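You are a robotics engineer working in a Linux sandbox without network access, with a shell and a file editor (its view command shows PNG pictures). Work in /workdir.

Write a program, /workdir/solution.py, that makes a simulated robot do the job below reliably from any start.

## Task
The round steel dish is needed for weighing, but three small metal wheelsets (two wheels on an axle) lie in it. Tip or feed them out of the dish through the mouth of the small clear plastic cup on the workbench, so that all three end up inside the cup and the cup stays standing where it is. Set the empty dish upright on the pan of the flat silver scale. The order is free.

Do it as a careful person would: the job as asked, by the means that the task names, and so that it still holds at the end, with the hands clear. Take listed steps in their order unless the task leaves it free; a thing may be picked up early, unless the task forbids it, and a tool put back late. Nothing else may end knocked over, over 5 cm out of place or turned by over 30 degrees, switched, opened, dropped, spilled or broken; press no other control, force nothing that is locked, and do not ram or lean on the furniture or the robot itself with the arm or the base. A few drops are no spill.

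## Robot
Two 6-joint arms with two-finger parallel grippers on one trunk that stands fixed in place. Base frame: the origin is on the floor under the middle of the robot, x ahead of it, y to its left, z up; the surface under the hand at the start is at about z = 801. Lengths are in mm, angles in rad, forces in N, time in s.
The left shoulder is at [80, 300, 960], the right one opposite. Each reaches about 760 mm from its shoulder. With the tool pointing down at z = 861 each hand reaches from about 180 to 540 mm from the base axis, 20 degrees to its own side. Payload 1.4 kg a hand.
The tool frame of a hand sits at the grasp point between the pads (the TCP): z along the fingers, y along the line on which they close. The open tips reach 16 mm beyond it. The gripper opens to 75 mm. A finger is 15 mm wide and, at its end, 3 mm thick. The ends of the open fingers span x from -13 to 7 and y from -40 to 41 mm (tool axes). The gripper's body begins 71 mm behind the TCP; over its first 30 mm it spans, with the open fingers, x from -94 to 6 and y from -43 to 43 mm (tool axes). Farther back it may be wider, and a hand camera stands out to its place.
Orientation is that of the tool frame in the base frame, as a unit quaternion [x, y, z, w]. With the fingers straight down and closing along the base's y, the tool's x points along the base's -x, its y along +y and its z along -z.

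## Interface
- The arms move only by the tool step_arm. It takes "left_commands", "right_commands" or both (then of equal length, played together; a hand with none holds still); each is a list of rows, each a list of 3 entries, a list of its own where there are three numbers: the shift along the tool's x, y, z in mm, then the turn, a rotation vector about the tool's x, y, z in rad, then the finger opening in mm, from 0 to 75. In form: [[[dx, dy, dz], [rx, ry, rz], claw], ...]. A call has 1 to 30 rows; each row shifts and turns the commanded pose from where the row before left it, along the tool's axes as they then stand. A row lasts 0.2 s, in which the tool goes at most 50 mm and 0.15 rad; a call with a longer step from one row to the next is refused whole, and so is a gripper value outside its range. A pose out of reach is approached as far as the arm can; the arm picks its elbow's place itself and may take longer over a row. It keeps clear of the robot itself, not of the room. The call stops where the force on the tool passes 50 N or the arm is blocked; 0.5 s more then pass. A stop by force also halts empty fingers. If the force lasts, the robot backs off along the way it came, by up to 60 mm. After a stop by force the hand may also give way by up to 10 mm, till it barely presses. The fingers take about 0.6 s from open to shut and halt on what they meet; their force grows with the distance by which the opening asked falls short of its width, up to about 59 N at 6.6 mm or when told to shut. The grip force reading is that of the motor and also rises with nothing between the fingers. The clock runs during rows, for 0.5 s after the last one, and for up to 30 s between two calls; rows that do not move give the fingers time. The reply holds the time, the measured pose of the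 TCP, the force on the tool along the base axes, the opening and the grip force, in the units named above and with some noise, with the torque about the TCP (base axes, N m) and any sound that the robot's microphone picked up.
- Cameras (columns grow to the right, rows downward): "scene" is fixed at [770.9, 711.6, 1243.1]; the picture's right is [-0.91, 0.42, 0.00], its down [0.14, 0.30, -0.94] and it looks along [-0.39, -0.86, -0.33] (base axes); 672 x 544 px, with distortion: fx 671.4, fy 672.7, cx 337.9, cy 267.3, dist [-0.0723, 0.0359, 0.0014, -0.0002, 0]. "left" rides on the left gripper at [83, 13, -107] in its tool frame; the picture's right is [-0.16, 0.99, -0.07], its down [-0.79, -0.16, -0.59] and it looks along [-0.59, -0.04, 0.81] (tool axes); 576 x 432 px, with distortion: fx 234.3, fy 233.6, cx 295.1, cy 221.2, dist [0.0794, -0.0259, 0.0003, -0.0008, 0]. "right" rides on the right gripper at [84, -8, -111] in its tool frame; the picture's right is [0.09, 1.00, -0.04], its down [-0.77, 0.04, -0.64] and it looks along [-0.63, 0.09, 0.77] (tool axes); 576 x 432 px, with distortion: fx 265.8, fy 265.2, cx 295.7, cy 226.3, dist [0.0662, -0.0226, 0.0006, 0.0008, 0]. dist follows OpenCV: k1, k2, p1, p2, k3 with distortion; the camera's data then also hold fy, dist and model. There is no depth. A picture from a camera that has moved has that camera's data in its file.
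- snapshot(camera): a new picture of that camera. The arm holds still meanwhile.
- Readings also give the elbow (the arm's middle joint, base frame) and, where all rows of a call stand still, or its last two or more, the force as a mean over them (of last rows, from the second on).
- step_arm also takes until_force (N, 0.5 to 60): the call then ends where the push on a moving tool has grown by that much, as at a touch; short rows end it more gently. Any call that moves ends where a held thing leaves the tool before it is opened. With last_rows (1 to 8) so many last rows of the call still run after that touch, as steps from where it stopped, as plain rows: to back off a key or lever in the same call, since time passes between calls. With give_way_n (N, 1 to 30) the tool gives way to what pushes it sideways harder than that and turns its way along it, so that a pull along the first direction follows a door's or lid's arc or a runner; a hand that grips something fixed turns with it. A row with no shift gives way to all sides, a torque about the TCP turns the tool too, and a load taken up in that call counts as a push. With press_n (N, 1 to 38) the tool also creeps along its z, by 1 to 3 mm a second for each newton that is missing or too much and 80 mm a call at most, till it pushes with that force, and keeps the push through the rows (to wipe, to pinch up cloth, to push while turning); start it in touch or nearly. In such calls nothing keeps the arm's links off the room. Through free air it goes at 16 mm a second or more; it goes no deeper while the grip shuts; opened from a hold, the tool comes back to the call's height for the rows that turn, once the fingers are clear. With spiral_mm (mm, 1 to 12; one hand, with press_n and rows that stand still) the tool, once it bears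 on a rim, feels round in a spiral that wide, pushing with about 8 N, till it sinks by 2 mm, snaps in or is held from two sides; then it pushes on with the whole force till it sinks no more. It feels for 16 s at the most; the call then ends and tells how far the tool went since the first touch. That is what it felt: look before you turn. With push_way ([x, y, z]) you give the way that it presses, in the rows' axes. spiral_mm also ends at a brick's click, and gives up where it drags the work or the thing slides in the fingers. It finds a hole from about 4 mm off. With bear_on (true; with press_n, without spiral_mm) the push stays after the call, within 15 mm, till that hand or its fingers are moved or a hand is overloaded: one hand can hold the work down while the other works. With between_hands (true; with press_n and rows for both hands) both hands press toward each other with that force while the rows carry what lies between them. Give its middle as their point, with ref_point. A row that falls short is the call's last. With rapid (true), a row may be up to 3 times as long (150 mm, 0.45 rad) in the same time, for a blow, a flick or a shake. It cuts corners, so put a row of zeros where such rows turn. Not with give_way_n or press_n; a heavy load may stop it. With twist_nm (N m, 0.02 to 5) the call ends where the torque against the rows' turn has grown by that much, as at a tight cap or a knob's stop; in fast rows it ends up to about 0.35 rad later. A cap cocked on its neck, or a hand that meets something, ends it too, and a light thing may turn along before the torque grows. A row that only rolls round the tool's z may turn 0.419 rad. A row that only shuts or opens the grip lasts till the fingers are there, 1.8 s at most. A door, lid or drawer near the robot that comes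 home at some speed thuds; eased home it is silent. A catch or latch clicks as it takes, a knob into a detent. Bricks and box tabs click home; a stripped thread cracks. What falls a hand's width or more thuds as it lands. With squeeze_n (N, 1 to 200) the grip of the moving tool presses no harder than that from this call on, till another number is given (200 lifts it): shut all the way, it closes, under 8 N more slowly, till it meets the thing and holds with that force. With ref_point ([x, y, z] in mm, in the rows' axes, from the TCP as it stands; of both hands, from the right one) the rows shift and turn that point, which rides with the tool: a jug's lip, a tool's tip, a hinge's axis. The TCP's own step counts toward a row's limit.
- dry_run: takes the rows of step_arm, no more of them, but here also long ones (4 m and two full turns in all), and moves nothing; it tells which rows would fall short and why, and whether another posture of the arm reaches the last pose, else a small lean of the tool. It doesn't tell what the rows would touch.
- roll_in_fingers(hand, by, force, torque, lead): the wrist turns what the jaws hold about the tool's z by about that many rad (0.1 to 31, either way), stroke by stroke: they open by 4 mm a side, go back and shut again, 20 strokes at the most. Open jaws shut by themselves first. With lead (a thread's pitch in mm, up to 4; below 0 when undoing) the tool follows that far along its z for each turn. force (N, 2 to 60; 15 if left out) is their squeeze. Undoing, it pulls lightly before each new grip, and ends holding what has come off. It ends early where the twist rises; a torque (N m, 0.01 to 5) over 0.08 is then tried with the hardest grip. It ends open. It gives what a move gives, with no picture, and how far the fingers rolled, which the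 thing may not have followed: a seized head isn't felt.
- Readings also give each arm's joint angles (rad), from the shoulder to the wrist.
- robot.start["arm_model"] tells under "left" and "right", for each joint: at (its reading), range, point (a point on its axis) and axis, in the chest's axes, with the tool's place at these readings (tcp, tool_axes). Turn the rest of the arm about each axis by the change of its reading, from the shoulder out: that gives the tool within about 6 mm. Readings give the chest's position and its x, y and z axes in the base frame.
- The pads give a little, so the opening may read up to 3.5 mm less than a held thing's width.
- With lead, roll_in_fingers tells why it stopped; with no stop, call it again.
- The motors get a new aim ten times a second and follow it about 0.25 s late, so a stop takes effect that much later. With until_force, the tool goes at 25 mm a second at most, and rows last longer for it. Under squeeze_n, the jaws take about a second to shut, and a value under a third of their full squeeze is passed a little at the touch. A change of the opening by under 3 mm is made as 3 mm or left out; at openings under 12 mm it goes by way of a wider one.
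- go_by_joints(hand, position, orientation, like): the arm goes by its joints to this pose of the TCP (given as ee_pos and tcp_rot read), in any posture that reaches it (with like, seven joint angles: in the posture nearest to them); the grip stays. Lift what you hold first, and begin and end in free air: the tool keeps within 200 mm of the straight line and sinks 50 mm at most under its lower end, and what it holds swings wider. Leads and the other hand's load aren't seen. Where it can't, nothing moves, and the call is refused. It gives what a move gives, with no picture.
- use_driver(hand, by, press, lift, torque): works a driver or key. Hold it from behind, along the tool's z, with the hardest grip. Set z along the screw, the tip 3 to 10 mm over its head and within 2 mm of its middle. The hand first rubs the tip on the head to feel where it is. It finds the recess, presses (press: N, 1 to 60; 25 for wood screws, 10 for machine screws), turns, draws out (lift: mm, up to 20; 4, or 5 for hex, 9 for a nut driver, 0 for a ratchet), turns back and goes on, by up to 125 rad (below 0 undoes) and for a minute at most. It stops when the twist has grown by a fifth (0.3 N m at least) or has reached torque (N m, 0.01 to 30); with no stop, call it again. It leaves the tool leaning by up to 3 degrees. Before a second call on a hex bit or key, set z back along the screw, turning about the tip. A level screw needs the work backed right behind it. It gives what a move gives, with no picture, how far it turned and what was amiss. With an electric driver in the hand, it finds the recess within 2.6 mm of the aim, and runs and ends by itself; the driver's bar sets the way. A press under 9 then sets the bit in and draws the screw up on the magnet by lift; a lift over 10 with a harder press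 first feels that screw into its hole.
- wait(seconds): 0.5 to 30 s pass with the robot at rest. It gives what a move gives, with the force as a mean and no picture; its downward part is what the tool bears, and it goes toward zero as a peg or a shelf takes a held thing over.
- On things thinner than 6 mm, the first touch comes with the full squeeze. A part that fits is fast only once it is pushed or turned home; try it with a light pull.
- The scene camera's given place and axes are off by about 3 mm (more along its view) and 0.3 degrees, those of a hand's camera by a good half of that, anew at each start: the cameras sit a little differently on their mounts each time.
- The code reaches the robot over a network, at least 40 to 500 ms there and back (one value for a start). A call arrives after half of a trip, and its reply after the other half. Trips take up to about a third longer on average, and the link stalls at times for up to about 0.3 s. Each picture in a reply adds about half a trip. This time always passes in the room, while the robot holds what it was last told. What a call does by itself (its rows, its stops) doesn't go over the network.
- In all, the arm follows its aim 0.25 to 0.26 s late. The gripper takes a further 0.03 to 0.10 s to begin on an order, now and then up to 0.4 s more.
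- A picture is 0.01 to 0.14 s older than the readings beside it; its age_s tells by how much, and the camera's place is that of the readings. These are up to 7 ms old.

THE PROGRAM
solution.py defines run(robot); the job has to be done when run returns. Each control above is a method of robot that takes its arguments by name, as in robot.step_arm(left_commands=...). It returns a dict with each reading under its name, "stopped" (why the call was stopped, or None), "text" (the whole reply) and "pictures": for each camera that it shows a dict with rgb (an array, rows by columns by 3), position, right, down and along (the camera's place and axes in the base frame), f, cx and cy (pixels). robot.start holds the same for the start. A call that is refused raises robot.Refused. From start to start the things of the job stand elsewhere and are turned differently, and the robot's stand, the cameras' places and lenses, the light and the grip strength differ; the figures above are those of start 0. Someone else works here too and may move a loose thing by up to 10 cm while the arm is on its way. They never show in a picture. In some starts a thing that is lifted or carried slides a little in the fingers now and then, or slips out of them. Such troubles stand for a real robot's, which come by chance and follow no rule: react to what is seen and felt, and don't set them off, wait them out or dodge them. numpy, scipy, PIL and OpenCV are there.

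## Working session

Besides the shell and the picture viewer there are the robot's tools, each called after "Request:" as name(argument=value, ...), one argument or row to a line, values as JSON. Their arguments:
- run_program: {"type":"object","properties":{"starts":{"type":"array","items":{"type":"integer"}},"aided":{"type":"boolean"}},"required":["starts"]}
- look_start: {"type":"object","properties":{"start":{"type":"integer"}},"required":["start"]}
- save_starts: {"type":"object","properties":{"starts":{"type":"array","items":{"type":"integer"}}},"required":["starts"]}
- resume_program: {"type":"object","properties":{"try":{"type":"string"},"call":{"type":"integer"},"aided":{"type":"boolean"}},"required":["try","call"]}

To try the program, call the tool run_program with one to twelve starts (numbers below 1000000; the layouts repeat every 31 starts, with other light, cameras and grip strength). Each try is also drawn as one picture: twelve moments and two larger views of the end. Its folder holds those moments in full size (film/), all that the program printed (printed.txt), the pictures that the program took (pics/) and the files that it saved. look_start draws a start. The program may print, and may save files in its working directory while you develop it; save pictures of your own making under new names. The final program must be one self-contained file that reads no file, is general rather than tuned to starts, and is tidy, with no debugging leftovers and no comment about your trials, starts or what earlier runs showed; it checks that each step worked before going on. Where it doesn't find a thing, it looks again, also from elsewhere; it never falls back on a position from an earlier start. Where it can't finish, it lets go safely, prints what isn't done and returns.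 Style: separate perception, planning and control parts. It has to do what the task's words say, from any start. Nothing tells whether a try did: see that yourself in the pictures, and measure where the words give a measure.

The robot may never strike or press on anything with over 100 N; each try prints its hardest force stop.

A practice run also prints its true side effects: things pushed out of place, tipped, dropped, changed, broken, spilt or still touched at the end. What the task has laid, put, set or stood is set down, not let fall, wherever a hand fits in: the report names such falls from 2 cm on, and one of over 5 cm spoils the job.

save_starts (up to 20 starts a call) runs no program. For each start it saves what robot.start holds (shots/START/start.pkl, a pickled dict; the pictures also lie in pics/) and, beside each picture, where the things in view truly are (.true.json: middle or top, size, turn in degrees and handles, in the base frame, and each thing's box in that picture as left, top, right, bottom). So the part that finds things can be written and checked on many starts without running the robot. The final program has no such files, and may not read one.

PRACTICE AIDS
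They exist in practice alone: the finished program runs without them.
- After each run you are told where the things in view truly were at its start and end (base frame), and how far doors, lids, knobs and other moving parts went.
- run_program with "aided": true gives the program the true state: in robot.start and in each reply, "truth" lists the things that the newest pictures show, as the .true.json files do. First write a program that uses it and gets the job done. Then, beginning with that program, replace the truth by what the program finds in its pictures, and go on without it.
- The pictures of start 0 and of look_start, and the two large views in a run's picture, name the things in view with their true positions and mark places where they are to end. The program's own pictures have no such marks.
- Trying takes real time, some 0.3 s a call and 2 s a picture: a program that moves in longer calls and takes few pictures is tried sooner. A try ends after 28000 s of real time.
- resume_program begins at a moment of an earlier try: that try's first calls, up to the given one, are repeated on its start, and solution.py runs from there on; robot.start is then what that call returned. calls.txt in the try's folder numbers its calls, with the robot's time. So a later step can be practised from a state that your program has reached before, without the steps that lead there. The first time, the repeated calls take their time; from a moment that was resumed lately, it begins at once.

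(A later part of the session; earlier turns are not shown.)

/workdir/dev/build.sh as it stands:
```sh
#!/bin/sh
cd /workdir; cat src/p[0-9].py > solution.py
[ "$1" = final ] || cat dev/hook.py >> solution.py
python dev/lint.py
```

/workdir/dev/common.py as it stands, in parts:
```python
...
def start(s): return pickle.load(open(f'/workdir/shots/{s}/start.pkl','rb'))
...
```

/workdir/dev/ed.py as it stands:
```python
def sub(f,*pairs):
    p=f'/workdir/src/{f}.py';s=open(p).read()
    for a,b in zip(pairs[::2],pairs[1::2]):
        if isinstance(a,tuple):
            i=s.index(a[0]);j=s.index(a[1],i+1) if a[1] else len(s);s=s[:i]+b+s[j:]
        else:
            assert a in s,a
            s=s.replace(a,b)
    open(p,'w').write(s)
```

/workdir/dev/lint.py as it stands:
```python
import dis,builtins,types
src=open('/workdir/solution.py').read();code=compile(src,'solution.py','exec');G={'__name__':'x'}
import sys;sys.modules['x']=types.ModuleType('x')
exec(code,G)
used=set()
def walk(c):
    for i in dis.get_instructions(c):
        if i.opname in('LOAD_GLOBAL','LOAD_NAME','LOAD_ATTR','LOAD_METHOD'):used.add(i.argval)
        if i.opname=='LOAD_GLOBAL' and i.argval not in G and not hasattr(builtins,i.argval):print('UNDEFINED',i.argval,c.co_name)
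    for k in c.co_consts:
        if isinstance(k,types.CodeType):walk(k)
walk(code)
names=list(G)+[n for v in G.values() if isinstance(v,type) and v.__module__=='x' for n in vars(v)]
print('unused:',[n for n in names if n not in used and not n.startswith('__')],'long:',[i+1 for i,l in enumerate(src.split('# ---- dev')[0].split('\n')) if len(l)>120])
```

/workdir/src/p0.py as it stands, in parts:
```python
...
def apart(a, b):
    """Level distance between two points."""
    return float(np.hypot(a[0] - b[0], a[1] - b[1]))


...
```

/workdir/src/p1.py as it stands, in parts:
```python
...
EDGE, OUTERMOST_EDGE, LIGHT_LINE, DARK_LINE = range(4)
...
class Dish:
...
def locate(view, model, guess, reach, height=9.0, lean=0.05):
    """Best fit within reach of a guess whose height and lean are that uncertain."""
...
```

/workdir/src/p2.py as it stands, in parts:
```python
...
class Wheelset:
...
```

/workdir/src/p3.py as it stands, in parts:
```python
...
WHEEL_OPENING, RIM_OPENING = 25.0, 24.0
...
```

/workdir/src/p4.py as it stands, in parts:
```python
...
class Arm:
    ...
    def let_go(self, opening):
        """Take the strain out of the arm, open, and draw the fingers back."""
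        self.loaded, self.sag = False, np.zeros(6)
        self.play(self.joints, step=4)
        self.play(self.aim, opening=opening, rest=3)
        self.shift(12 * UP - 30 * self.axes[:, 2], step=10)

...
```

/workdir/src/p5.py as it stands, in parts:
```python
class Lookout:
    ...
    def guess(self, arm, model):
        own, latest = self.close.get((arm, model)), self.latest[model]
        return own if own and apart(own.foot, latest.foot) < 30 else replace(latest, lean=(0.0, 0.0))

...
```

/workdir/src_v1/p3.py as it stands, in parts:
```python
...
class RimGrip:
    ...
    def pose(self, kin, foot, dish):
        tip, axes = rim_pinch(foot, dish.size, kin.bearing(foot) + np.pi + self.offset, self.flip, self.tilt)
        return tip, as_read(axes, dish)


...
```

```bash
cd /workdir/dev; cat > /tmp/e.py <<'E'
from ed import sub
sub('p0','from contextlib import suppress','''"""Feed three wheelsets from a steel dish into a cup, then stand the dish on a scale.

Perception fits outline models of the dish, cup and scale to pictures and finds the wheelsets.
Planning holds the arm's kinematics and chooses viewpoints, grasps and routes.
Control moves the soft arms and does the job step by step, checking each step by sight or touch.
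Lengths are in mm and angles in rad, in the base frame.
"""
from contextlib import suppress''')
sub('p1','EDGE, OUTERMOST_EDGE, LIGHT_LINE, DARK_LINE = range(4)\n','''EDGE, OUTERMOST_EDGE, LIGHT_LINE, DARK_LINE = range(4)
EXPECTED_MARK = 0.48    # agreement that is enough for a thing seen just where it was expected
''',
'def scan(view, model, bench, height=9.0):','''def convincing(model, pose, guess):
    return pose.score >= (EXPECTED_MARK if apart(pose.foot, guess.foot) < 15 else model.pass_mark)


def held_dish(view, expected):
    """The dish in the fingers, which may have slid or swung; as expected if the picture does not tell."""
    for reach, lean in ((25, 0.08), (45, 0.2)):
        dish = locate(view, Dish, expected, reach, lean=lean)
        if convincing(Dish, dish, expected):
            return dish
    return expected


def scan(view, model, bench, height=9.0):''')
sub('p5','if pose.score >= model.pass_mark else None','if convincing(model, pose, guess) else None',
'''rest=6, squeeze_n=20)
''','''rest=6, squeeze_n=20)
            if arm.gap < 1.15 * Wheelset.RADIUS:     # nothing, or the dish's wall
                arm.let_go(WHEEL_OPENING)
''',
'''            view = arm.view()
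            dish = locate(view, Dish, hold.dish(arm.tip, arm.axes, start.size), 25, lean=0.08)
            if not arm.holding or dish.score < Dish.pass_mark:
                break
''','''            if not arm.holding:
                break
            view = arm.view()
            dish = held_dish(view, hold.dish(arm.tip, arm.axes, start.size))
''',
'of the wheelsets did not get into the cup.','of the wheelsets could not be seen into the cup.')
E
PYTHONPATH=. python /tmp/e.py; sed -i 's/of the wheelsets could not be seen into the cup/of the wheelsets are not known to be in the cup/' ../src/p5.py; ./build.sh
```

```text
unused: ['sys'] long: []
```

Request:
run_program(
  starts=[100,101,102,103,104,107,108,109,111,119,120,123],
  aided=true,
)

```text
start 100: the program ran to its end; ended at 321 s after 166 calls; force stops 0; side effects: none; picture: runs/017_start100/film.png
truly, at the start (base frame, mm): spare wheelset middle [445.0, 175.0, 769.0], turned -103.0 degrees; mixing cup middle [441.0, -24.0, 774.0], turned 150.0 degrees; spare wheelset middle [433.0, 124.0, 769.0], turned -103.0 degrees; spare wheelset middle [402.0, 158.0, 769.0], turned -103.0 degrees; steel parts dish middle [425.0, 153.0, 770.0], turned -103.0 degrees; kitchen scale pan top [422.0, -205.0, 767.0], turned -85.0 degrees; kitchen scale tare button middle [328.0, -266.0, 768.0], slid to -0.0 (shut 0.0, open 2.0); kitchen scale middle [405.0, -207.0, 759.0], turned -85.0 degrees; steel probe middle [613.0, 391.0, 753.0], turned -57.0 degrees
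truly, at the end (base frame, mm): spare wheelset middle [442.0, -28.0, 759.0], turned -153.0 degrees; mixing cup middle [442.0, -23.0, 774.0], turned 150.0 degrees; spare wheelset middle [433.0, -24.0, 759.0], turned -172.0 degrees; spare wheelset middle [447.0, -19.0, 759.0], turned -163.0 degrees; steel parts dish middle [429.0, -203.0, 787.0], turned -150.0 degrees; kitchen scale pan top [422.0, -205.0, 767.0], turned -85.0 degrees; kitchen scale tare button middle [328.0, -266.0, 768.0], slid to -0.0 (shut 0.0, open 2.0); kitchen scale middle [405.0, -207.0, 759.0], turned -85.0 degrees
truly, parts that move: kitchen scale tare button slides from 0 (shut) to 2 (open) mm: -0 at the start, -0 to -0 on the way, -0 at the end; rear truck turns from 0 (shut) to 4 (open) degrees: 0 at the start, 0 to 0 on the way, 0 at the end; motor flywheel turns from 0 (shut) to 360 (open) degrees: 0 at the start, 0 to 0 on the way, 0 at the end; rear coupler turns from 0 (shut) to 18 (open) degrees: 0 at the start, 0 to 0 on the way, 0 at the end; top pedestal drawer slides from 0 (shut) to 433 (open) mm: 0 at the start, 0 to 0 on the way, 0 at the end; orange motor lead turns from 0 (shut) to 40 (open) degrees: 0 at the start, 0 to 0 on the way, 0 at the end; rear truck trailing wheelset turns from 0 (shut) to 360 (open) degrees: 0 at the start, 0 to 0 on the way, 0 at the end; soldering station switch slides from 0 (shut) to 10 (open) mm: 0 at the start, 0 to 0 on the way, 0 at the end
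solution.py:1281: RuntimeWarning: invalid value encountered in arccos
  hook(Arm, 'play', lambda r, s, *a, **k: dbg('  ', s.side[0], f'c{CALLS[0]}', f"t{s.reply['clock']:.0f}", who(), s.tip, 'err', s.tip - s.kin.forward(s.aim)[0], 'tilt%.0f' % np.degrees(np.arccos(-s.axes[2, 2])), 'F', np.round(s.reply[s.side + '_contact_force']), 'gap', s.gap, '' if r else 'STOP ' + str(s.reply['stopped']) + str([v for k, v in s.reply.items() if 'out of reach' in k]), *[f'SOUND {v}' for k, v in s.reply.items() if ('sound' in k or 'heard' in k) and v]))

start 101: the program ran to its end; ended at 200 s after 142 calls; force stops 0; side effects: none; picture: runs/017_start101/film.png
truly, at the start (base frame, mm): spare wheelset middle [448.0, 201.0, 741.0], turned -72.0 degrees; mixing cup middle [386.0, 51.0, 747.0], turned 153.0 degrees; spare wheelset middle [463.0, 151.0, 741.0], turned -72.0 degrees; spare wheelset middle [420.0, 165.0, 741.0], turned -72.0 degrees; steel parts dish middle [442.0, 172.0, 743.0], turned -72.0 degrees; kitchen scale pan top [435.0, -200.0, 740.0], turned -93.0 degrees; kitchen scale tare button middle [336.0, -246.0, 741.0], slid to -0.0 (shut 0.0, open 2.0); kitchen scale middle [418.0, -199.0, 732.0], turned -93.0 degrees; steel probe middle [600.0, 390.0, 726.0], turned -45.0 degrees
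truly, at the end (base frame, mm): spare wheelset middle [380.0, 49.0, 732.0], turned -169.0 degrees; mixing cup middle [387.0, 51.0, 747.0], turned 153.0 degrees; spare wheelset middle [385.0, 45.0, 736.0], turned -118.0 degrees; spare wheelset middle [388.0, 56.0, 736.0], turned -171.0 degrees; steel parts dish middle [438.0, -201.0, 760.0], turned -109.0 degrees; kitchen scale pan top [435.0, -200.0, 740.0], turned -93.0 degrees; kitchen scale tare button middle [336.0, -246.0, 741.0], slid to -0.0 (shut 0.0, open 2.0); kitchen scale middle [418.0, -199.0, 732.0], turned -93.0 degrees
truly, parts that move: kitchen scale tare button slides from 0 (shut) to 2 (open) mm: -0 at the start, -0 to -0 on the way, -0 at the end; rear truck turns from 0 (shut) to 4 (open) degrees: 0 at the start, 0 to 0 on the way, 0 at the end; motor flywheel turns from 0 (shut) to 360 (open) degrees: 0 at the start, 0 to 0 on the way, 0 at the end; harness socket turns from -25 (shut) to 90 (open) degrees: -25 at the start, -25 to -25 on the way, -25 at the end; wire harness turns from -100 (shut) to 0 (open) degrees: -0 at the start, -0 to -0 on the way, -0 at the end; rear coupler turns from 0 (shut) to 18 (open) degrees: 0 at the start, 0 to 0 on the way, 0 at the end; top pedestal drawer slides from 0 (shut) to 423 (open) mm: 0 at the start, 0 to 0 on the way, 0 at the end; front truck turns from 0 (shut) to 4 (open) degrees: -0 at the start, -0 to -0 on the way, -0 at the end

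start 102: the program ran to its end; ended at 198 s after 140 calls; force stops 0; side effects: none; picture: runs/017_start102/film.png
truly, at the start (base frame, mm): spare wheelset middle [476.0, 243.0, 861.0], turned -78.0 degrees; mixing cup middle [452.0, 35.0, 867.0], turned 56.0 degrees; spare wheelset middle [489.0, 184.0, 861.0], turned -78.0 degrees; spare wheelset middle [441.0, 204.0, 861.0], turned -78.0 degrees; steel parts dish middle [467.0, 210.0, 863.0], turned -78.0 degrees; kitchen scale pan top [487.0, -214.0, 859.0], turned -83.0 degrees; kitchen scale tare button middle [384.0, -287.0, 861.0], slid to -0.0 (shut 0.0, open 2.0); kitchen scale middle [468.0, -217.0, 850.0], turned -83.0 degrees; soldering iron cord middle [741.0, -209.0, 845.0]; steel probe middle [696.0, 445.0, 843.0], turned -103.0 degrees; soldering iron middle [807.0, -84.0, 880.0], turned 3.0 degrees
truly, at the end (base frame, mm): spare wheelset middle [456.0, 28.0, 850.0], turned -105.0 degrees; mixing cup middle [456.0, 35.0, 867.0], turned 56.0 degrees; spare wheelset middle [459.0, 32.0, 852.0], turned 173.0 degrees; spare wheelset middle [454.0, 37.0, 852.0], turned -117.0 degrees; steel parts dish middle [492.0, -211.0, 882.0], turned -116.0 degrees; kitchen scale pan top [487.0, -214.0, 859.0], turned -83.0 degrees; kitchen scale tare button middle [384.0, -287.0, 861.0], slid to -0.0 (shut 0.0, open 2.0); kitchen scale middle [468.0, -217.0, 850.0], turned -83.0 degrees
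truly, parts that move: kitchen scale tare button slides from 0 (shut) to 2 (open) mm: -0 at the start, -0 to -0 on the way, -0 at the end; rear truck turns from 0 (shut) to 4 (open) degrees: 0 at the start, 0 to 0 on the way, 0 at the end; motor flywheel turns from 0 (shut) to 360 (open) degrees: -0 at the start, -0 to -0 on the way, -0 at the end; wire harness turns from -100 (shut) to 0 (open) degrees: -0 at the start, -0 to -0 on the way, -0 at the end; top pedestal drawer slides from 0 (shut) to 489 (open) mm: 0 at the start, 0 to 0 on the way, 0 at the end; rear coupler turns from 0 (shut) to 18 (open) degrees: 0 at the start, 0 to 0 on the way, 0 at the end; orange motor lead turns from 0 (shut) to 40 (open) degrees: 0 at the start, 0 to 0 on the way, 0 at the end; harness socket turns from -25 (shut) to 90 (open) degrees: -25 at the start, -25 to -25 on the way, -25 at the end

start 103: the program ran to its end; ended at 228 s after 139 calls; force stops 0; side effects: none; picture: runs/017_start103/film.png
truly, at the start (base frame, mm): spare wheelset middle [496.0, 214.0, 738.0], turned -82.0 degrees; mixing cup middle [384.0, 103.0, 744.0], turned -2.0 degrees; spare wheelset middle [503.0, 163.0, 738.0], turned -82.0 degrees; spare wheelset middle [463.0, 184.0, 738.0], turned -82.0 degrees; steel parts dish middle [486.0, 187.0, 740.0], turned -82.0 degrees; kitchen scale pan top [514.0, -198.0, 737.0], turned -70.0 degrees; kitchen scale middle [498.0, -204.0, 728.0], turned -70.0 degrees; kitchen scale tare button middle [441.0, -280.0, 738.0], slid to -0.0 (shut 0.0, open 2.0); steel probe middle [620.0, 412.0, 723.0], turned -100.0 degrees
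truly, at the end (base frame, mm): spare wheelset middle [389.0, 97.0, 729.0], turned -67.0 degrees; mixing cup middle [385.0, 102.0, 744.0], turned -4.0 degrees; spare wheelset middle [383.0, 107.0, 729.0], turned -118.0 degrees; spare wheelset middle [379.0, 99.0, 735.0], turned -109.0 degrees; steel parts dish middle [518.0, -201.0, 756.0], turned -118.0 degrees; kitchen scale pan top [514.0, -198.0, 737.0], turned -70.0 degrees; kitchen scale tare button middle [441.0, -280.0, 738.0], slid to -0.0 (shut 0.0, open 2.0); kitchen scale middle [498.0, -204.0, 728.0], turned -70.0 degrees
truly, parts that move: kitchen scale tare button slides from 0 (shut) to 2 (open) mm: -0 at the start, -0 to -0 on the way, -0 at the end; motor flywheel turns from 0 (shut) to 360 (open) degrees: 0 at the start, 0 to 0 on the way, 0 at the end; rear truck turns from 0 (shut) to 4 (open) degrees: 0 at the start, 0 to 0 on the way, 0 at the end; harness socket turns from -25 (shut) to 90 (open) degrees: -25 at the start, -25 to -25 on the way, -25 at the end; wire harness turns from -100 (shut) to 0 (open) degrees: -0 at the start, -0 to -0 on the way, -0 at the end; rear coupler turns from 0 (shut) to 18 (open) degrees: 0 at the start, 0 to 0 on the way, 0 at the end; top pedestal drawer slides from 0 (shut) to 423 (open) mm: 0 at the start, 0 to 0 on the way, 0 at the end; second stand right roller turns from 0 (shut) to 360 (open) degrees: 0.1 at the start, 0.1 to 0.1 on the way, 0.1 at the end

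start 104: the program ran to its end; ended at 155 s after 112 calls; force stops 0; side effects: none; picture: runs/017_start104/film.png
truly, at the start (base frame, mm): spare wheelset middle [493.0, 264.0, 835.0], turned -93.0 degrees; mixing cup middle [480.0, 105.0, 841.0], turned 63.0 degrees; spare wheelset middle [490.0, 206.0, 835.0], turned -93.0 degrees; spare wheelset middle [450.0, 237.0, 835.0], turned -93.0 degrees; steel parts dish middle [476.0, 235.0, 836.0], turned -93.0 degrees; kitchen scale pan top [510.0, -171.0, 833.0], turned -89.0 degrees; kitchen scale tare button middle [404.0, -231.0, 834.0], slid to -0.0 (shut 0.0, open 2.0); kitchen scale middle [492.0, -172.0, 824.0], turned -89.0 degrees; steel probe middle [605.0, 524.0, 817.0], turned -105.0 degrees; rear truck middle [746.0, 507.0, 842.0], turned to 0.0 degrees (shut 0.0, open 4.0); roller stand middle [739.0, 525.0, 824.0], turned -70.0 degrees; soldering iron cord middle [776.0, -140.0, 819.0]; sound decoder middle [721.0, 573.0, 876.0], turned -70.0 degrees; motor flywheel middle [720.0, 575.0, 860.0], turned to 0.0 degrees (shut 0.0, open 360.0); locomotive chassis middle [722.0, 570.0, 856.0], turned -70.0 degrees; wire harness middle [707.0, 616.0, 893.0], turned to -0.0 degrees (shut -100.0, open 0.0)
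truly, at the end (base frame, mm): spare wheelset middle [475.0, 105.0, 824.0], turned -130.0 degrees; mixing cup middle [480.0, 106.0, 841.0], turned 62.0 degrees; spare wheelset middle [491.0, 100.0, 835.0], turned 167.0 degrees; spare wheelset middle [484.0, 113.0, 824.0], turned -126.0 degrees; steel parts dish middle [476.0, 235.0, 836.0], turned -93.0 degrees; kitchen scale pan top [510.0, -171.0, 833.0], turned -89.0 degrees; kitchen scale tare button middle [404.0, -231.0, 834.0], slid to -0.0 (shut 0.0, open 2.0); kitchen scale middle [492.0, -172.0, 824.0], turned -89.0 degrees; steel probe middle [605.0, 524.0, 817.0], turned -105.0 degrees
truly, parts that move: kitchen scale tare button slides from 0 (shut) to 2 (open) mm: -0 at the start, -0 to -0 on the way, -0 at the end; rear truck turns from 0 (shut) to 4 (open) degrees: 0 at the start, 0 to 0 on the way, 0 at the end; motor flywheel turns from 0 (shut) to 360 (open) degrees: 0 at the start, 0 to 0 on the way, 0 at the end; wire harness turns from -100 (shut) to 0 (open) degrees: -0 at the start, -0 to -0 on the way, -0 at the end; rear coupler turns from 0 (shut) to 18 (open) degrees: 0 at the start, 0 to 0 on the way, 0 at the end; top pedestal drawer slides from 0 (shut) to 473 (open) mm: 0 at the start, 0 to 0 on the way, 0 at the end; orange motor lead turns from 0 (shut) to 40 (open) degrees: 0 at the start, 0 to 0 on the way, 0 at the end; rear truck trailing wheelset turns from 0 (shut) to 360 (open) degrees: 0 at the start, 0 to 0 on the way, 0 at the end
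Stopped: the scale's pan is out of reach.
Not done: the dish does not stand on the scale's pan.

start 107: the program ran to its end; ended at 231 s after 156 calls; force stops 0; side effects: none; picture: runs/017_start107/film.png
truly, at the start (base frame, mm): spare wheelset middle [453.0, 224.0, 828.0], turned -87.0 degrees; mixing cup middle [451.0, 36.0, 834.0], turned -52.0 degrees; spare wheelset middle [455.0, 166.0, 828.0], turned -87.0 degrees; spare wheelset middle [413.0, 193.0, 828.0], turned -87.0 degrees; steel parts dish middle [439.0, 194.0, 830.0], turned -87.0 degrees; kitchen scale pan top [426.0, -177.0, 827.0], turned -92.0 degrees; kitchen scale tare button middle [317.0, -229.0, 828.0], slid to -0.0 (shut 0.0, open 2.0); kitchen scale middle [407.0, -176.0, 817.0], turned -92.0 degrees; steel probe middle [591.0, 481.0, 811.0], turned -110.0 degrees; soldering iron cord middle [697.0, -235.0, 812.0]; rear truck middle [729.0, 421.0, 835.0], turned to 0.0 degrees (shut 0.0, open 4.0); roller stand middle [732.0, 408.0, 818.0], turned -77.0 degrees; roller stand middle [724.0, 440.0, 818.0], turned -77.0 degrees; sound decoder middle [714.0, 488.0, 869.0], turned -77.0 degrees; motor flywheel middle [713.0, 491.0, 853.0], turned to 0.0 degrees (shut 0.0, open 360.0); locomotive chassis middle [714.0, 486.0, 849.0], turned -77.0 degrees
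truly, at the end (base frame, mm): spare wheelset middle [447.0, 34.0, 818.0], turned 177.0 degrees; mixing cup middle [454.0, 32.0, 834.0], turned -51.0 degrees; spare wheelset middle [444.0, 30.0, 828.0], turned -56.0 degrees; spare wheelset middle [459.0, 31.0, 818.0], turned -131.0 degrees; steel parts dish middle [426.0, -175.0, 848.0], turned -123.0 degrees; kitchen scale pan top [426.0, -177.0, 827.0], turned -92.0 degrees; kitchen scale tare button middle [317.0, -229.0, 828.0], slid to -0.0 (shut 0.0, open 2.0); kitchen scale middle [407.0, -176.0, 817.0], turned -92.0 degrees; steel probe middle [591.0, 481.0, 811.0], turned -110.0 degrees
truly, parts that move: kitchen scale tare button slides from 0 (shut) to 2 (open) mm: -0 at the start, -0 to -0 on the way, -0 at the end; rear truck turns from 0 (shut) to 4 (open) degrees: 0 at the start, 0 to 0 on the way, 0 at the end; motor flywheel turns from 0 (shut) to 360 (open) degrees: 0 at the start, 0 to 0 on the way, 0 at the end; rear coupler turns from 0 (shut) to 18 (open) degrees: 0 at the start, 0 to 0 on the way, 0 at the end; top pedestal drawer slides from 0 (shut) to 466 (open) mm: 0 at the start, 0 to 0 on the way, 0 at the end; rear truck trailing wheelset turns from 0 (shut) to 360 (open) degrees: 0 at the start, 0 to 0 on the way, 0 at the end; wire harness turns from -100 (shut) to 0 (open) degrees: -0 at the start, -0 to -0 on the way, -0 at the end; orange motor lead turns from 0 (shut) to 40 (open) degrees: 0 at the start, 0 to 0 on the way, 0 at the end

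start 108: the program ran to its end; ended at 212 s after 153 calls; force stops 0; side effects: none; picture: runs/017_start108/film.png
truly, at the start (base frame, mm): spare wheelset middle [538.0, 173.0, 777.0], turned -99.0 degrees; mixing cup middle [399.0, 15.0, 782.0], turned 26.0 degrees; spare wheelset middle [529.0, 120.0, 777.0], turned -99.0 degrees; spare wheelset middle [496.0, 153.0, 777.0], turned -99.0 degrees; steel parts dish middle [519.0, 149.0, 778.0], turned -99.0 degrees; kitchen scale pan top [490.0, -231.0, 775.0], turned -96.0 degrees; kitchen scale tare button middle [385.0, -273.0, 776.0], slid to -0.0 (shut 0.0, open 2.0); kitchen scale middle [472.0, -229.0, 767.0], turned -96.0 degrees
truly, at the end (base frame, mm): spare wheelset middle [400.0, 7.0, 767.0], turned -118.0 degrees; mixing cup middle [403.0, 14.0, 782.0], turned 26.0 degrees; spare wheelset middle [401.0, 18.0, 767.0], turned -135.0 degrees; spare wheelset middle [409.0, 19.0, 767.0], turned -142.0 degrees; steel parts dish middle [493.0, -231.0, 796.0], turned -133.0 degrees; kitchen scale pan top [490.0, -231.0, 775.0], turned -96.0 degrees; kitchen scale tare button middle [385.0, -273.0, 776.0], slid to -0.0 (shut 0.0, open 2.0); kitchen scale middle [472.0, -229.0, 767.0], turned -96.0 degrees
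truly, parts that move: kitchen scale tare button slides from 0 (shut) to 2 (open) mm: -0 at the start, -0 to -0 on the way, -0 at the end; rear truck turns from 0 (shut) to 4 (open) degrees: 0 at the start, 0 to 0 on the way, 0 at the end; motor flywheel turns from 0 (shut) to 360 (open) degrees: 0 at the start, 0 to 0 on the way, 0 at the end; top pedestal drawer slides from 0 (shut) to 437 (open) mm: 0 at the start, 0 to 0 on the way, 0 at the end; front truck turns from 0 (shut) to 4 (open) degrees: -0 at the start, -0 to -0 on the way, -0 at the end; rear truck trailing wheelset turns from 0 (shut) to 360 (open) degrees: 0 at the start, 0 to 0 on the way, 0 at the end; orange motor lead turns from 0 (shut) to 40 (open) degrees: 0 at the start, 0 to 0 on the way, 0 at the end; second stand right roller turns from 0 (shut) to 360 (open) degrees: -0.3 at the start, -0.3 to -0.3 on the way, -0.3 at the end

start 109: the program ran to its end; ended at 205 s after 136 calls; force stops 0; side effects: none; picture: runs/017_start109/film.png
truly, at the start (base frame, mm): spare wheelset middle [424.0, 192.0, 844.0], turned -72.0 degrees; mixing cup middle [446.0, -3.0, 850.0], turned 105.0 degrees; spare wheelset middle [443.0, 136.0, 844.0], turned -72.0 degrees; spare wheelset middle [394.0, 151.0, 844.0], turned -72.0 degrees; steel parts dish middle [419.0, 159.0, 845.0], turned -72.0 degrees; kitchen scale pan top [449.0, -251.0, 842.0], turned -91.0 degrees; kitchen scale tare button middle [338.0, -306.0, 843.0], slid to -0.0 (shut 0.0, open 2.0); kitchen scale middle [430.0, -250.0, 833.0], turned -91.0 degrees; steel probe middle [607.0, 459.0, 826.0], turned -82.0 degrees; soldering iron cord middle [691.0, -268.0, 828.0]; sound decoder middle [698.0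, 466.0, 886.0], turned -74.0 degrees; motor flywheel middle [697.0, 468.0, 870.0], turned to 0.0 degrees (shut 0.0, open 360.0); locomotive chassis middle [698.0, 463.0, 865.0], turned -74.0 degrees; wire harness middle [687.0, 511.0, 903.0], turned to -0.0 degrees (shut -100.0, open 0.0); harness socket middle [686.0, 517.0, 917.0], turned to -25.0 degrees (shut -25.0, open 90.0); front truck middle [678.0, 533.0, 852.0], turned to -0.0 degrees (shut 0.0, open 4.0)
truly, at the end (base frame, mm): spare wheelset middle [443.0, -8.0, 833.0], turned -139.0 degrees; mixing cup middle [449.0, -3.0, 850.0], turned 105.0 degrees; spare wheelset middle [448.0, -4.0, 834.0], turned -100.0 degrees; spare wheelset middle [450.0, 2.0, 835.0], turned 53.0 degrees; steel parts dish middle [458.0, -250.0, 864.0], turned -117.0 degrees; kitchen scale pan top [450.0, -251.0, 842.0], turned -91.0 degrees; kitchen scale tare button middle [339.0, -306.0, 843.0], slid to -0.0 (shut 0.0, open 2.0); kitchen scale middle [431.0, -250.0, 833.0], turned -91.0 degrees; steel probe middle [607.0, 459.0, 826.0], turned -82.0 degrees
truly, parts that move: kitchen scale tare button slides from 0 (shut) to 2 (open) mm: -0 at the start, -0 to -0 on the way, -0 at the end; motor flywheel turns from 0 (shut) to 360 (open) degrees: 0 at the start, 0 to 0 on the way, 0 at the end; wire harness turns from -100 (shut) to 0 (open) degrees: -0 at the start, -0 to -0 on the way, -0 at the end; harness socket turns from -25 (shut) to 90 (open) degrees: -25 at the start, -25 to -25 on the way, -25 at the end; front truck turns from 0 (shut) to 4 (open) degrees: -0 at the start, -0 to -0 on the way, -0 at the end; rear coupler turns from 0 (shut) to 18 (open) degrees: 0 at the start, 0 to 0 on the way, 0 at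 the end; rear truck turns from 0 (shut) to 4 (open) degrees: 0 at the start, 0 to 0 on the way, 0 at the end; rear truck trailing wheelset turns from 0 (shut) to 360 (open) degrees: 0 at the start, 0 to 0 on the way, 0 at the end

start 111: the program ran to its end; ended at 236 s after 148 calls; force stops 0; side effects: none; picture: runs/017_start111/film.png
truly, at the start (base frame, mm): spare wheelset middle [518.0, 183.0, 855.0], turned -74.0 degrees; mixing cup middle [450.0, -4.0, 861.0], turned -14.0 degrees; spare wheelset middle [534.0, 126.0, 855.0], turned -74.0 degrees; spare wheelset middle [485.0, 143.0, 855.0], turned -74.0 degrees; steel parts dish middle [511.0, 150.0, 857.0], turned -74.0 degrees; kitchen scale pan top [471.0, -267.0, 854.0], turned -89.0 degrees; kitchen scale tare button middle [363.0, -328.0, 855.0], slid to -0.0 (shut 0.0, open 2.0); kitchen scale middle [452.0, -268.0, 844.0], turned -89.0 degrees; soldering iron cord middle [738.0, -255.0, 839.0]; soldering iron middle [805.0, -149.0, 874.0], turned -3.0 degrees; sound decoder middle [819.0, 446.0, 898.0], turned -80.0 degrees; motor flywheel middle [818.0, 448.0, 881.0], turned to 0.0 degrees (shut 0.0, open 360.0); locomotive chassis middle [819.0, 443.0, 877.0], turned -80.0 degrees; soldering iron stand middle [823.0, -150.0, 860.0], turned -93.0 degrees
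truly, at the end (base frame, mm): spare wheelset middle [451.0, -11.0, 845.0], turned -122.0 degrees; mixing cup middle [450.0, -4.0, 861.0], turned -14.0 degrees; spare wheelset middle [450.0, 4.0, 845.0], turned -85.0 degrees; spare wheelset middle [459.0, -4.0, 850.0], turned 105.0 degrees; steel parts dish middle [481.0, -268.0, 876.0], turned -113.0 degrees; kitchen scale pan top [471.0, -267.0, 854.0], turned -89.0 degrees; kitchen scale tare button middle [363.0, -328.0, 855.0], slid to -0.0 (shut 0.0, open 2.0); kitchen scale middle [452.0, -268.0, 844.0], turned -89.0 degrees
truly, parts that move: kitchen scale tare button slides from 0 (shut) to 2 (open) mm: -0 at the start, -0 to -0 on the way, -0 at the end; motor flywheel turns from 0 (shut) to 360 (open) degrees: 0 at the start, 0 to 0 on the way, 0 at the end; rear truck turns from 0 (shut) to 4 (open) degrees: 0 at the start, 0 to 0 on the way, 0 at the end; rear coupler turns from 0 (shut) to 18 (open) degrees: 0 at the start, 0 to 0 on the way, 0 at the end; top pedestal drawer slides from 0 (shut) to 482 (open) mm: 0 at the start, 0 to 0 on the way, 0 at the end; wire harness turns from -100 (shut) to 0 (open) degrees: -0 at the start, -0 to -0 on the way, -0 at the end; harness socket turns from -25 (shut) to 90 (open) degrees: -25 at the start, -25 to -25 on the way, -25 at the end; front truck turns from 0 (shut) to 4 (open) degrees: -0 at the start, -0 to -0 on the way, -0 at the end

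start 119: the program ran to its end; ended at 213 s after 143 calls; force stops 0; side effects: none; picture: runs/017_start119/film.png
truly, at the start (base frame, mm): spare wheelset middle [498.0, 203.0, 822.0], turned -83.0 degrees; mixing cup middle [415.0, -85.0, 828.0], turned 37.0 degrees; spare wheelset middle [504.0, 146.0, 822.0], turned -83.0 degrees; spare wheelset middle [460.0, 170.0, 822.0], turned -83.0 degrees; steel parts dish middle [486.0, 173.0, 823.0], turned -83.0 degrees; kitchen scale pan top [504.0, -241.0, 820.0], turned -78.0 degrees; kitchen scale tare button middle [411.0, -318.0, 821.0], slid to -0.0 (shut 0.0, open 2.0); kitchen scale middle [486.0, -245.0, 811.0], turned -78.0 degrees; soldering iron cord middle [754.0, -258.0, 806.0]; rear truck middle [773.0, 398.0, 829.0], turned to 0.0 degrees (shut 0.0, open 4.0); motor flywheel middle [753.0, 466.0, 847.0], turned to 0.0 degrees (shut 0.0, open 360.0); locomotive chassis middle [754.0, 461.0, 843.0], turned -73.0 degrees; roller stand middle [768.0, 416.0, 811.0], turned -73.0 degrees; roller stand middle [777.0, 385.0, 811.0], turned -73.0 degrees; wire harness middle [743.0, 507.0, 879.0], turned to -0.0 degrees (shut -100.0, open 0.0); harness socket middle [741.0, 513.0, 893.0], turned to -25.0 degrees (shut -25.0, open 90.0)
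truly, at the end (base frame, mm): spare wheelset middle [412.0, -89.0, 811.0], turned 169.0 degrees; mixing cup middle [416.0, -85.0, 828.0], turned 37.0 degrees; spare wheelset middle [410.0, -85.0, 814.0], turned -124.0 degrees; spare wheelset middle [422.0, -92.0, 817.0], turned -154.0 degrees; steel parts dish middle [510.0, -239.0, 842.0], turned -122.0 degrees; kitchen scale pan top [504.0, -241.0, 820.0], turned -78.0 degrees; kitchen scale tare button middle [411.0, -318.0, 821.0], slid to -0.0 (shut 0.0, open 2.0); kitchen scale middle [486.0, -245.0, 811.0], turned -78.0 degrees
truly, parts that move: kitchen scale tare button slides from 0 (shut) to 2 (open) mm: -0 at the start, -0 to -0 on the way, -0 at the end; rear truck turns from 0 (shut) to 4 (open) degrees: 0 at the start, 0 to 0 on the way, 0 at the end; motor flywheel turns from 0 (shut) to 360 (open) degrees: 0 at the start, 0 to 0 on the way, 0 at the end; wire harness turns from -100 (shut) to 0 (open) degrees: -0 at the start, -0 to -0 on the way, -0 at the end; harness socket turns from -25 (shut) to 90 (open) degrees: -25 at the start, -25 to -25 on the way, -25 at the end; rear coupler turns from 0 (shut) to 18 (open) degrees: -0 at the start, -0 to -0 on the way, -0 at the end; top pedestal drawer slides from 0 (shut) to 467 (open) mm: 0 at the start, 0 to 0 on the way, 0 at the end; second stand right roller turns from 0 (shut) to 360 (open) degrees: 0.1 at the start, 0.1 to 0.1 on the way, 0.1 at the end
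solution.py:1281: RuntimeWarning: invalid value encountered in arccos
  hook(Arm, 'play', lambda r, s, *a, **k: dbg('  ', s.side[0], f'c{CALLS[0]}', f"t{s.reply['clock']:.0f}", who(), s.tip, 'err', s.tip - s.kin.forward(s.aim)[0], 'tilt%.0f' % np.degrees(np.arccos(-s.axes[2, 2])), 'F', np.round(s.reply[s.side + '_contact_force']), 'gap', s.gap, '' if r else 'STOP ' + str(s.reply['stopped']) + str([v for k, v in s.reply.items() if 'out of reach' in k]), *[f'SOUND {v}' for k, v in s.reply.items() if ('sound' in k or 'heard' in k) and v]))

start 120: the program ran to its end; ended at 259 s after 149 calls; force stops 0; side effects: none; picture: runs/017_start120/film.png
truly, at the start (base frame, mm): spare wheelset middle [461.0, 232.0, 863.0], turned -84.0 degrees; mixing cup middle [479.0, -46.0, 869.0], turned -164.0 degrees; spare wheelset middle [467.0, 173.0, 863.0], turned -84.0 degrees; spare wheelset middle [422.0, 198.0, 863.0], turned -84.0 degrees; steel parts dish middle [448.0, 201.0, 864.0], turned -84.0 degrees; kitchen scale pan top [453.0, -211.0, 861.0], turned -90.0 degrees; kitchen scale tare button middle [342.0, -271.0, 862.0], slid to -0.0 (shut 0.0, open 2.0); kitchen scale middle [434.0, -212.0, 851.0], turned -90.0 degrees; soldering iron cord middle [689.0, -211.0, 846.0]; steel probe middle [634.0, 499.0, 845.0], turned -34.0 degrees; soldering iron middle [754.0, -108.0, 882.0], turned 0.0 degrees; soldering iron stand middle [772.0, -107.0, 867.0], turned -90.0 degrees
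truly, at the end (base frame, mm): spare wheelset middle [478.0, -55.0, 852.0], turned 42.0 degrees; mixing cup middle [482.0, -49.0, 869.0], turned -164.0 degrees; spare wheelset middle [479.0, -45.0, 852.0], turned -130.0 degrees; spare wheelset middle [489.0, -43.0, 852.0], turned 44.0 degrees; steel parts dish middle [460.0, -210.0, 883.0], turned -124.0 degrees; kitchen scale pan top [453.0, -211.0, 861.0], turned -90.0 degrees; kitchen scale tare button middle [342.0, -271.0, 862.0], slid to -0.0 (shut 0.0, open 2.0); kitchen scale middle [434.0, -212.0, 851.0], turned -90.0 degrees
truly, parts that move: kitchen scale tare button slides from 0 (shut) to 2 (open) mm: -0 at the start, -0 to -0 on the way, -0 at the end; motor flywheel turns from 0 (shut) to 360 (open) degrees: 0 at the start, 0 to 0 on the way, 0 at the end; rear coupler turns from 0 (shut) to 18 (open) degrees: -0 at the start, -0 to -0 on the way, -0 at the end; rear truck turns from 0 (shut) to 4 (open) degrees: 0 at the start, 0 to 0 on the way, 0 at the end; rear truck trailing wheelset turns from 0 (shut) to 360 (open) degrees: 0 at the start, 0 to 0 on the way, 0 at the end; orange motor lead turns from 0 (shut) to 40 (open) degrees: 0 at the start, 0 to 0 on the way, 0 at the end; wire harness turns from -100 (shut) to 0 (open) degrees: -0 at the start, -0 to -0 on the way, -0 at the end; second stand right roller turns from 0 (shut) to 360 (open) degrees: 0.1 at the start, 0.1 to 0.1 on the way, 0.1 at the end

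start 123: the program ran to its end; ended at 227 s after 144 calls; force stops 0; side effects: none; picture: runs/017_start123/film.png
truly, at the start (base frame, mm): spare wheelset middle [484.0, 172.0, 832.0], turned -91.0 degrees; mixing cup middle [421.0, 30.0, 838.0], turned -67.0 degrees; spare wheelset middle [483.0, 113.0, 832.0], turned -91.0 degrees; spare wheelset middle [442.0, 144.0, 832.0], turned -91.0 degrees; steel parts dish middle [468.0, 143.0, 833.0], turned -91.0 degrees; kitchen scale pan top [495.0, -248.0, 830.0], turned -93.0 degrees; kitchen scale tare button middle [383.0, -300.0, 831.0], slid to -0.0 (shut 0.0, open 2.0); kitchen scale middle [476.0, -247.0, 821.0], turned -93.0 degrees; soldering iron cord middle [757.0, -269.0, 816.0]; sound decoder middle [740.0, 458.0, 874.0], turned -74.0 degrees; motor flywheel middle [739.0, 460.0, 858.0], turned to 0.0 degrees (shut 0.0, open 360.0); locomotive chassis middle [741.0, 455.0, 853.0], turned -74.0 degrees; front truck middle [721.0, 525.0, 840.0], turned to -0.0 degrees (shut 0.0, open 4.0); soldering iron middle [782.0, -131.0, 851.0], turned 2.0 degrees; roller stand middle [718.0, 538.0, 821.0], turned -74.0 degrees; five-pin plug middle [762.0, 512.0, 872.0], turned -57.0 degrees
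truly, at the end (base frame, mm): spare wheelset middle [425.0, 24.0, 821.0], turned 33.0 degrees; mixing cup middle [424.0, 29.0, 838.0], turned -66.0 degrees; spare wheelset middle [421.0, 37.0, 831.0], turned -101.0 degrees; spare wheelset middle [431.0, 33.0, 821.0], turned -165.0 degrees; steel parts dish middle [501.0, -245.0, 852.0], turned -138.0 degrees; kitchen scale pan top [495.0, -248.0, 830.0], turned -92.0 degrees; kitchen scale tare button middle [383.0, -301.0, 831.0], slid to -0.0 (shut 0.0, open 2.0); kitchen scale middle [476.0, -247.0, 821.0], turned -92.0 degrees
truly, parts that move: kitchen scale tare button slides from 0 (shut) to 2 (open) mm: -0 at the start, -0 to -0 on the way, -0 at the end; motor flywheel turns from 0 (shut) to 360 (open) degrees: 0 at the start, 0 to 0 on the way, 0 at the end; front truck turns from 0 (shut) to 4 (open) degrees: -0 at the start, -0 to -0 on the way, -0 at the end; rear coupler turns from 0 (shut) to 18 (open) degrees: 0 at the start, 0 to 0 on the way, 0 at the end; rear truck turns from 0 (shut) to 4 (open) degrees: 0 at the start, 0 to 0 on the way, 0 at the end; rear truck trailing wheelset turns from 0 (shut) to 360 (open) degrees: 0 at the start, 0 to 0 on the way, 0 at the end; top pedestal drawer slides from 0 (shut) to 478 (open) mm: 0 at the start, 0 to 0 on the way, 0 at the end; fourth stand right roller turns from 0 (shut) to 360 (open) degrees: -0.3 at the start, -0.3 to -0.3 on the way, -0.3 at the end
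```

```bash
cd /workdir; sed -i 's/np.arccos(-s.axes\[2, 2\])/np.arccos(min(-s.axes[2, 2], 1))/' dev/hook.py; python dev/sum.py 017; tail -32 runs/017_start104/dbg.txt | sed -E 's/ F \[[^]]*\]//; s/  +/ /g' | cut -c1-170
```

```text
100 : (z1 -3,-2) g9.4 (z-1 -4,0) g9.0 (z-1 -4,1) g9.0 carry dish^13@31 STOP stopped in row 4 (right hand): the held thing left the tool; the @c113 carry {'dish': 0.87, 'cup': 0.58, 'scale': 0.56} solution.py:1281: RuntimeWarning: invalid value encountered in arccos
  hook(Arm, 'play', lambda r, s, *a, **k: dbg('  ', s.side[0], f'c{CALLS[0]}', f"t{s.reply['clock']:.0f}", who(), s.tip, 'err', s.
101 : (z-2 -9,-1) g9.0 (z-1 -6,1) g9.1 (z-3 -5,-2) g9.0 carry {'dish': 0.88, 'cup': 0.63, 'scale': 0.58} 
102 : (z4 -11,-3) g10.5 CUP[ 4 -1]@9 (z3 -9,-1) g10.5 (z4 -10,0) g10.5 carry {'dish': 0.84, 'cup': 0.73, 'scale': 0.49} 
103 : (z-2 -6,-2) g9.0 (z-1 -4,-1) g9.0 (z0 -5,-2) g8.6 carry {'dish': 0.85, 'cup': 0.55, 'scale': 0.75} 
104 : (z3 -7,-2) g10.2 (z2 -11,-2) (z0 -5,-0) g10.1 (z2 -7,-2) g10.1 nocarry {'dish': 0.86, 'cup': 0.72, 'scale': 0.87} Stopped: the scale's pan is out of reach.
Not done: the dish does not stand on the scale's pan.
107 : survey (z-0 -8,-2) g10.3 CUP[ 3 -2]@10 (z-1 -0,0) (z0 -5,1) g10.3 (z-1 -5,-1) g10.3 carry {'dish': 0.81, 'cup': 0.54, 'scale': 0.51} 
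108 : (z0 -6,-2) g9.4 CUP[ 5 -2]@9 (z-2 1,-0) (z0 -5,0) g9.5 (z-1 -6,-0) g9.6 carry {'dish': 0.88, 'cup': 0.71, 'scale': 0.58} 
109 : (z-1 -6,-1) g10.3 CUP[ 3 -1]@9 (z1 -5,-2) g10.3 (z1 -10,-2) g10.3 carry {'dish': 0.85, 'cup': 0.63, 'scale': 0.57} 
111 : (z4 -11,-2) (z1 -5,-4) g10.5 (z5 -10,-0) g10.5 (z3 -8,-1) g10.5 carry {'dish': 0.85, 'cup': 0.6, 'scale': 0.52} 
119 : (z1 -7,-3) g10.4 (z2 -4,-0) g10.4 (z1 -6,-0) g10.4 carry {'dish': 0.87, 'cup': 0.71, 'scale': 0.53} solution.py:1281: RuntimeWarning: invalid value encountered in arccos
  hook(Arm, 'play', lambda r, s, *a, **k: dbg('  ', s.side[0], f'c{CALLS[0]}', f"t{s.reply['clock']:.0f}", who(), s.tip, 'err', s.
120 : (z3 -11,-2) (z0 -5,-1) g10.7 CUP[ 3 -2]@10 (z5 -11,-2) g10.4 (z2 -8,-0) g10.4 carry {'dish': 0.83, 'cup': 0.71, 'scale': 0.53} 
123 : (z2 -10,-3) g10.2 (z0 -5,-1) g10.5 (z-1 -6,2) g10.5 carry {'dish': 0.82, 'cup': 0.7, 'scale': 0.53} 
PIC 21 left c90 view<enter_cup<release w[474,105,824]^35 cup[480,106,841] w[479,108,858]^5 w[483,113,824]^40 dish[476,235,836] scale[492,-172,824]
find cup [480.7 99.2 817.6] s1.021 yaw0 lean[-1.3 -3.3] sc0.72
 l c91 t112 release<feed [487.2 96.8 856.4] err [1.1 0.8 4.9] tilt20 gap 16.1 
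 l c92 t113 shift<release [485.5 97.3 870.3] err [-0.6 1.3 -6.2] tilt19 gap 16.1 
 l c93 t114 shift<rise [485.3 97.4 899.8] err [-0.8 1.5 -9.3] tilt19 gap 16.1 
 l c94 t116 travel<look_at [486. 97.1 910.8] err [0.4 0.3 3.2] tilt10 gap 74.9 
PIC 22 left c95 view<look_at<inspect w[475,105,824]^35 cup[480,106,841] w[491,100,835]^66 w[484,113,824]^42 dish[476,235,836] scale[492,-172,824]
find cup [482.5 98.9 811.7] s1.021 yaw0 lean[-1.7 -2.1] sc0.80
scan scale [ 501.6 -171.5 816.4] s1.021 yaw1 lean[-0. -0.] sc0.82
 l c96 t119 shift<rise [487.4 97.7 961.7] err [ 1.9 0.7 -5.1] tilt13 gap 74.9 
 l c97 t123 travel<park [262.5 410.4 979. ] err [ 0.6 0. -1. ] tilt0 gap 74.9 
 r c98 t127 travel<look_at [ 446.5 -186.5 978.2] err [-1.6 0.6 1.8] tilt7 gap 75.0 
PIC 23 right c99 view<look_at<inspect w[475,105,824]^35 cup[480,106,841] w[491,100,835]^66 w[484,113,824]^42 dish[476,235,836] scale[492,-172,824]
find scale [ 495.2 -167.4 810.4] s1.021 yaw3 lean[-1. -0.8] sc0.87
 r c100 t131 travel<look_at [474. 90.7 906.2] err [-1.5 -1.6 3.9] tilt30 gap 75.0 
PIC 24 right c101 view<look_at<inspect w[475,105,824]^35 cup[480,106,841] w[491,100,835]^66 w[484,113,824]^42 dish[476,235,836] scale[492,-172,824]
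find cup [480. 111.5 819.3] s1.021 yaw0 lean[ 0.8 -1.2] sc0.76
 r c102 t133 travel<look_at [448.5 191.9 912. ] err [-0.5 -1.5 4.4] tilt41 gap 75.0 
PIC 25 right c103 view<look_at<inspect w[475,105,824]^35 cup[480,106,841] w[491,100,835]^66 w[484,113,824]^42 dish[476,235,836] scale[492,-172,824]
find dish [474. 241.2 821. ] s1.021 yaw0 lean[ 1.3 -1.2] sc0.94
plan_carry None
 r c104 t136 shift<rise [449.7 191.9 967.6] err [ 0.9 -1.4 0.6] tilt43 gap 75.0 
 r c106 t143 travel<park [ 264.7 -411.5 979.4] err [ 2.8 -1.3 -0.6] tilt0 gap 75.0 
 l c107 t148 travel<look_at [486.7 95.8 905.8] err [-0.7 -0.7 4.1] tilt10 gap 74.9 
PIC 26 left c108 view<look_at<inspect w[475,105,824]^35 cup[480,106,841] w[491,100,835]^66 w[484,113,824]^42 dish[476,235,836] scale[492,-172,824]
find cup [482.9 99.5 811.9] s1.021 yaw0 lean[-1.6 -2.1] sc0.80
 l c109 t150 travel<look_at [485.6 230.7 906.3] err [ 1.2 -0.4 -1.3] tilt0 gap 74.9 
PIC 27 left c110 view<look_at<inspect w[475,105,824]^35 cup[480,106,841] w[491,100,835]^66 w[484,113,824]^42 dish[476,235,836] scale[492,-172,824]
find dish [477.5 234.7 810. ] s1.021 yaw0 lean[-2. -1.8] sc0.91
 l c111 t152 shift<rise [488. 229.9 960.6] err [ 3.9 -1.2 -6.1] tilt7 gap 74.9 
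 l c112 t155 travel<park [262.3 411. 978.5] err [ 0.5 0.7 -1.5] tilt0 gap 74.9 
cpu 17.727139639999997
```

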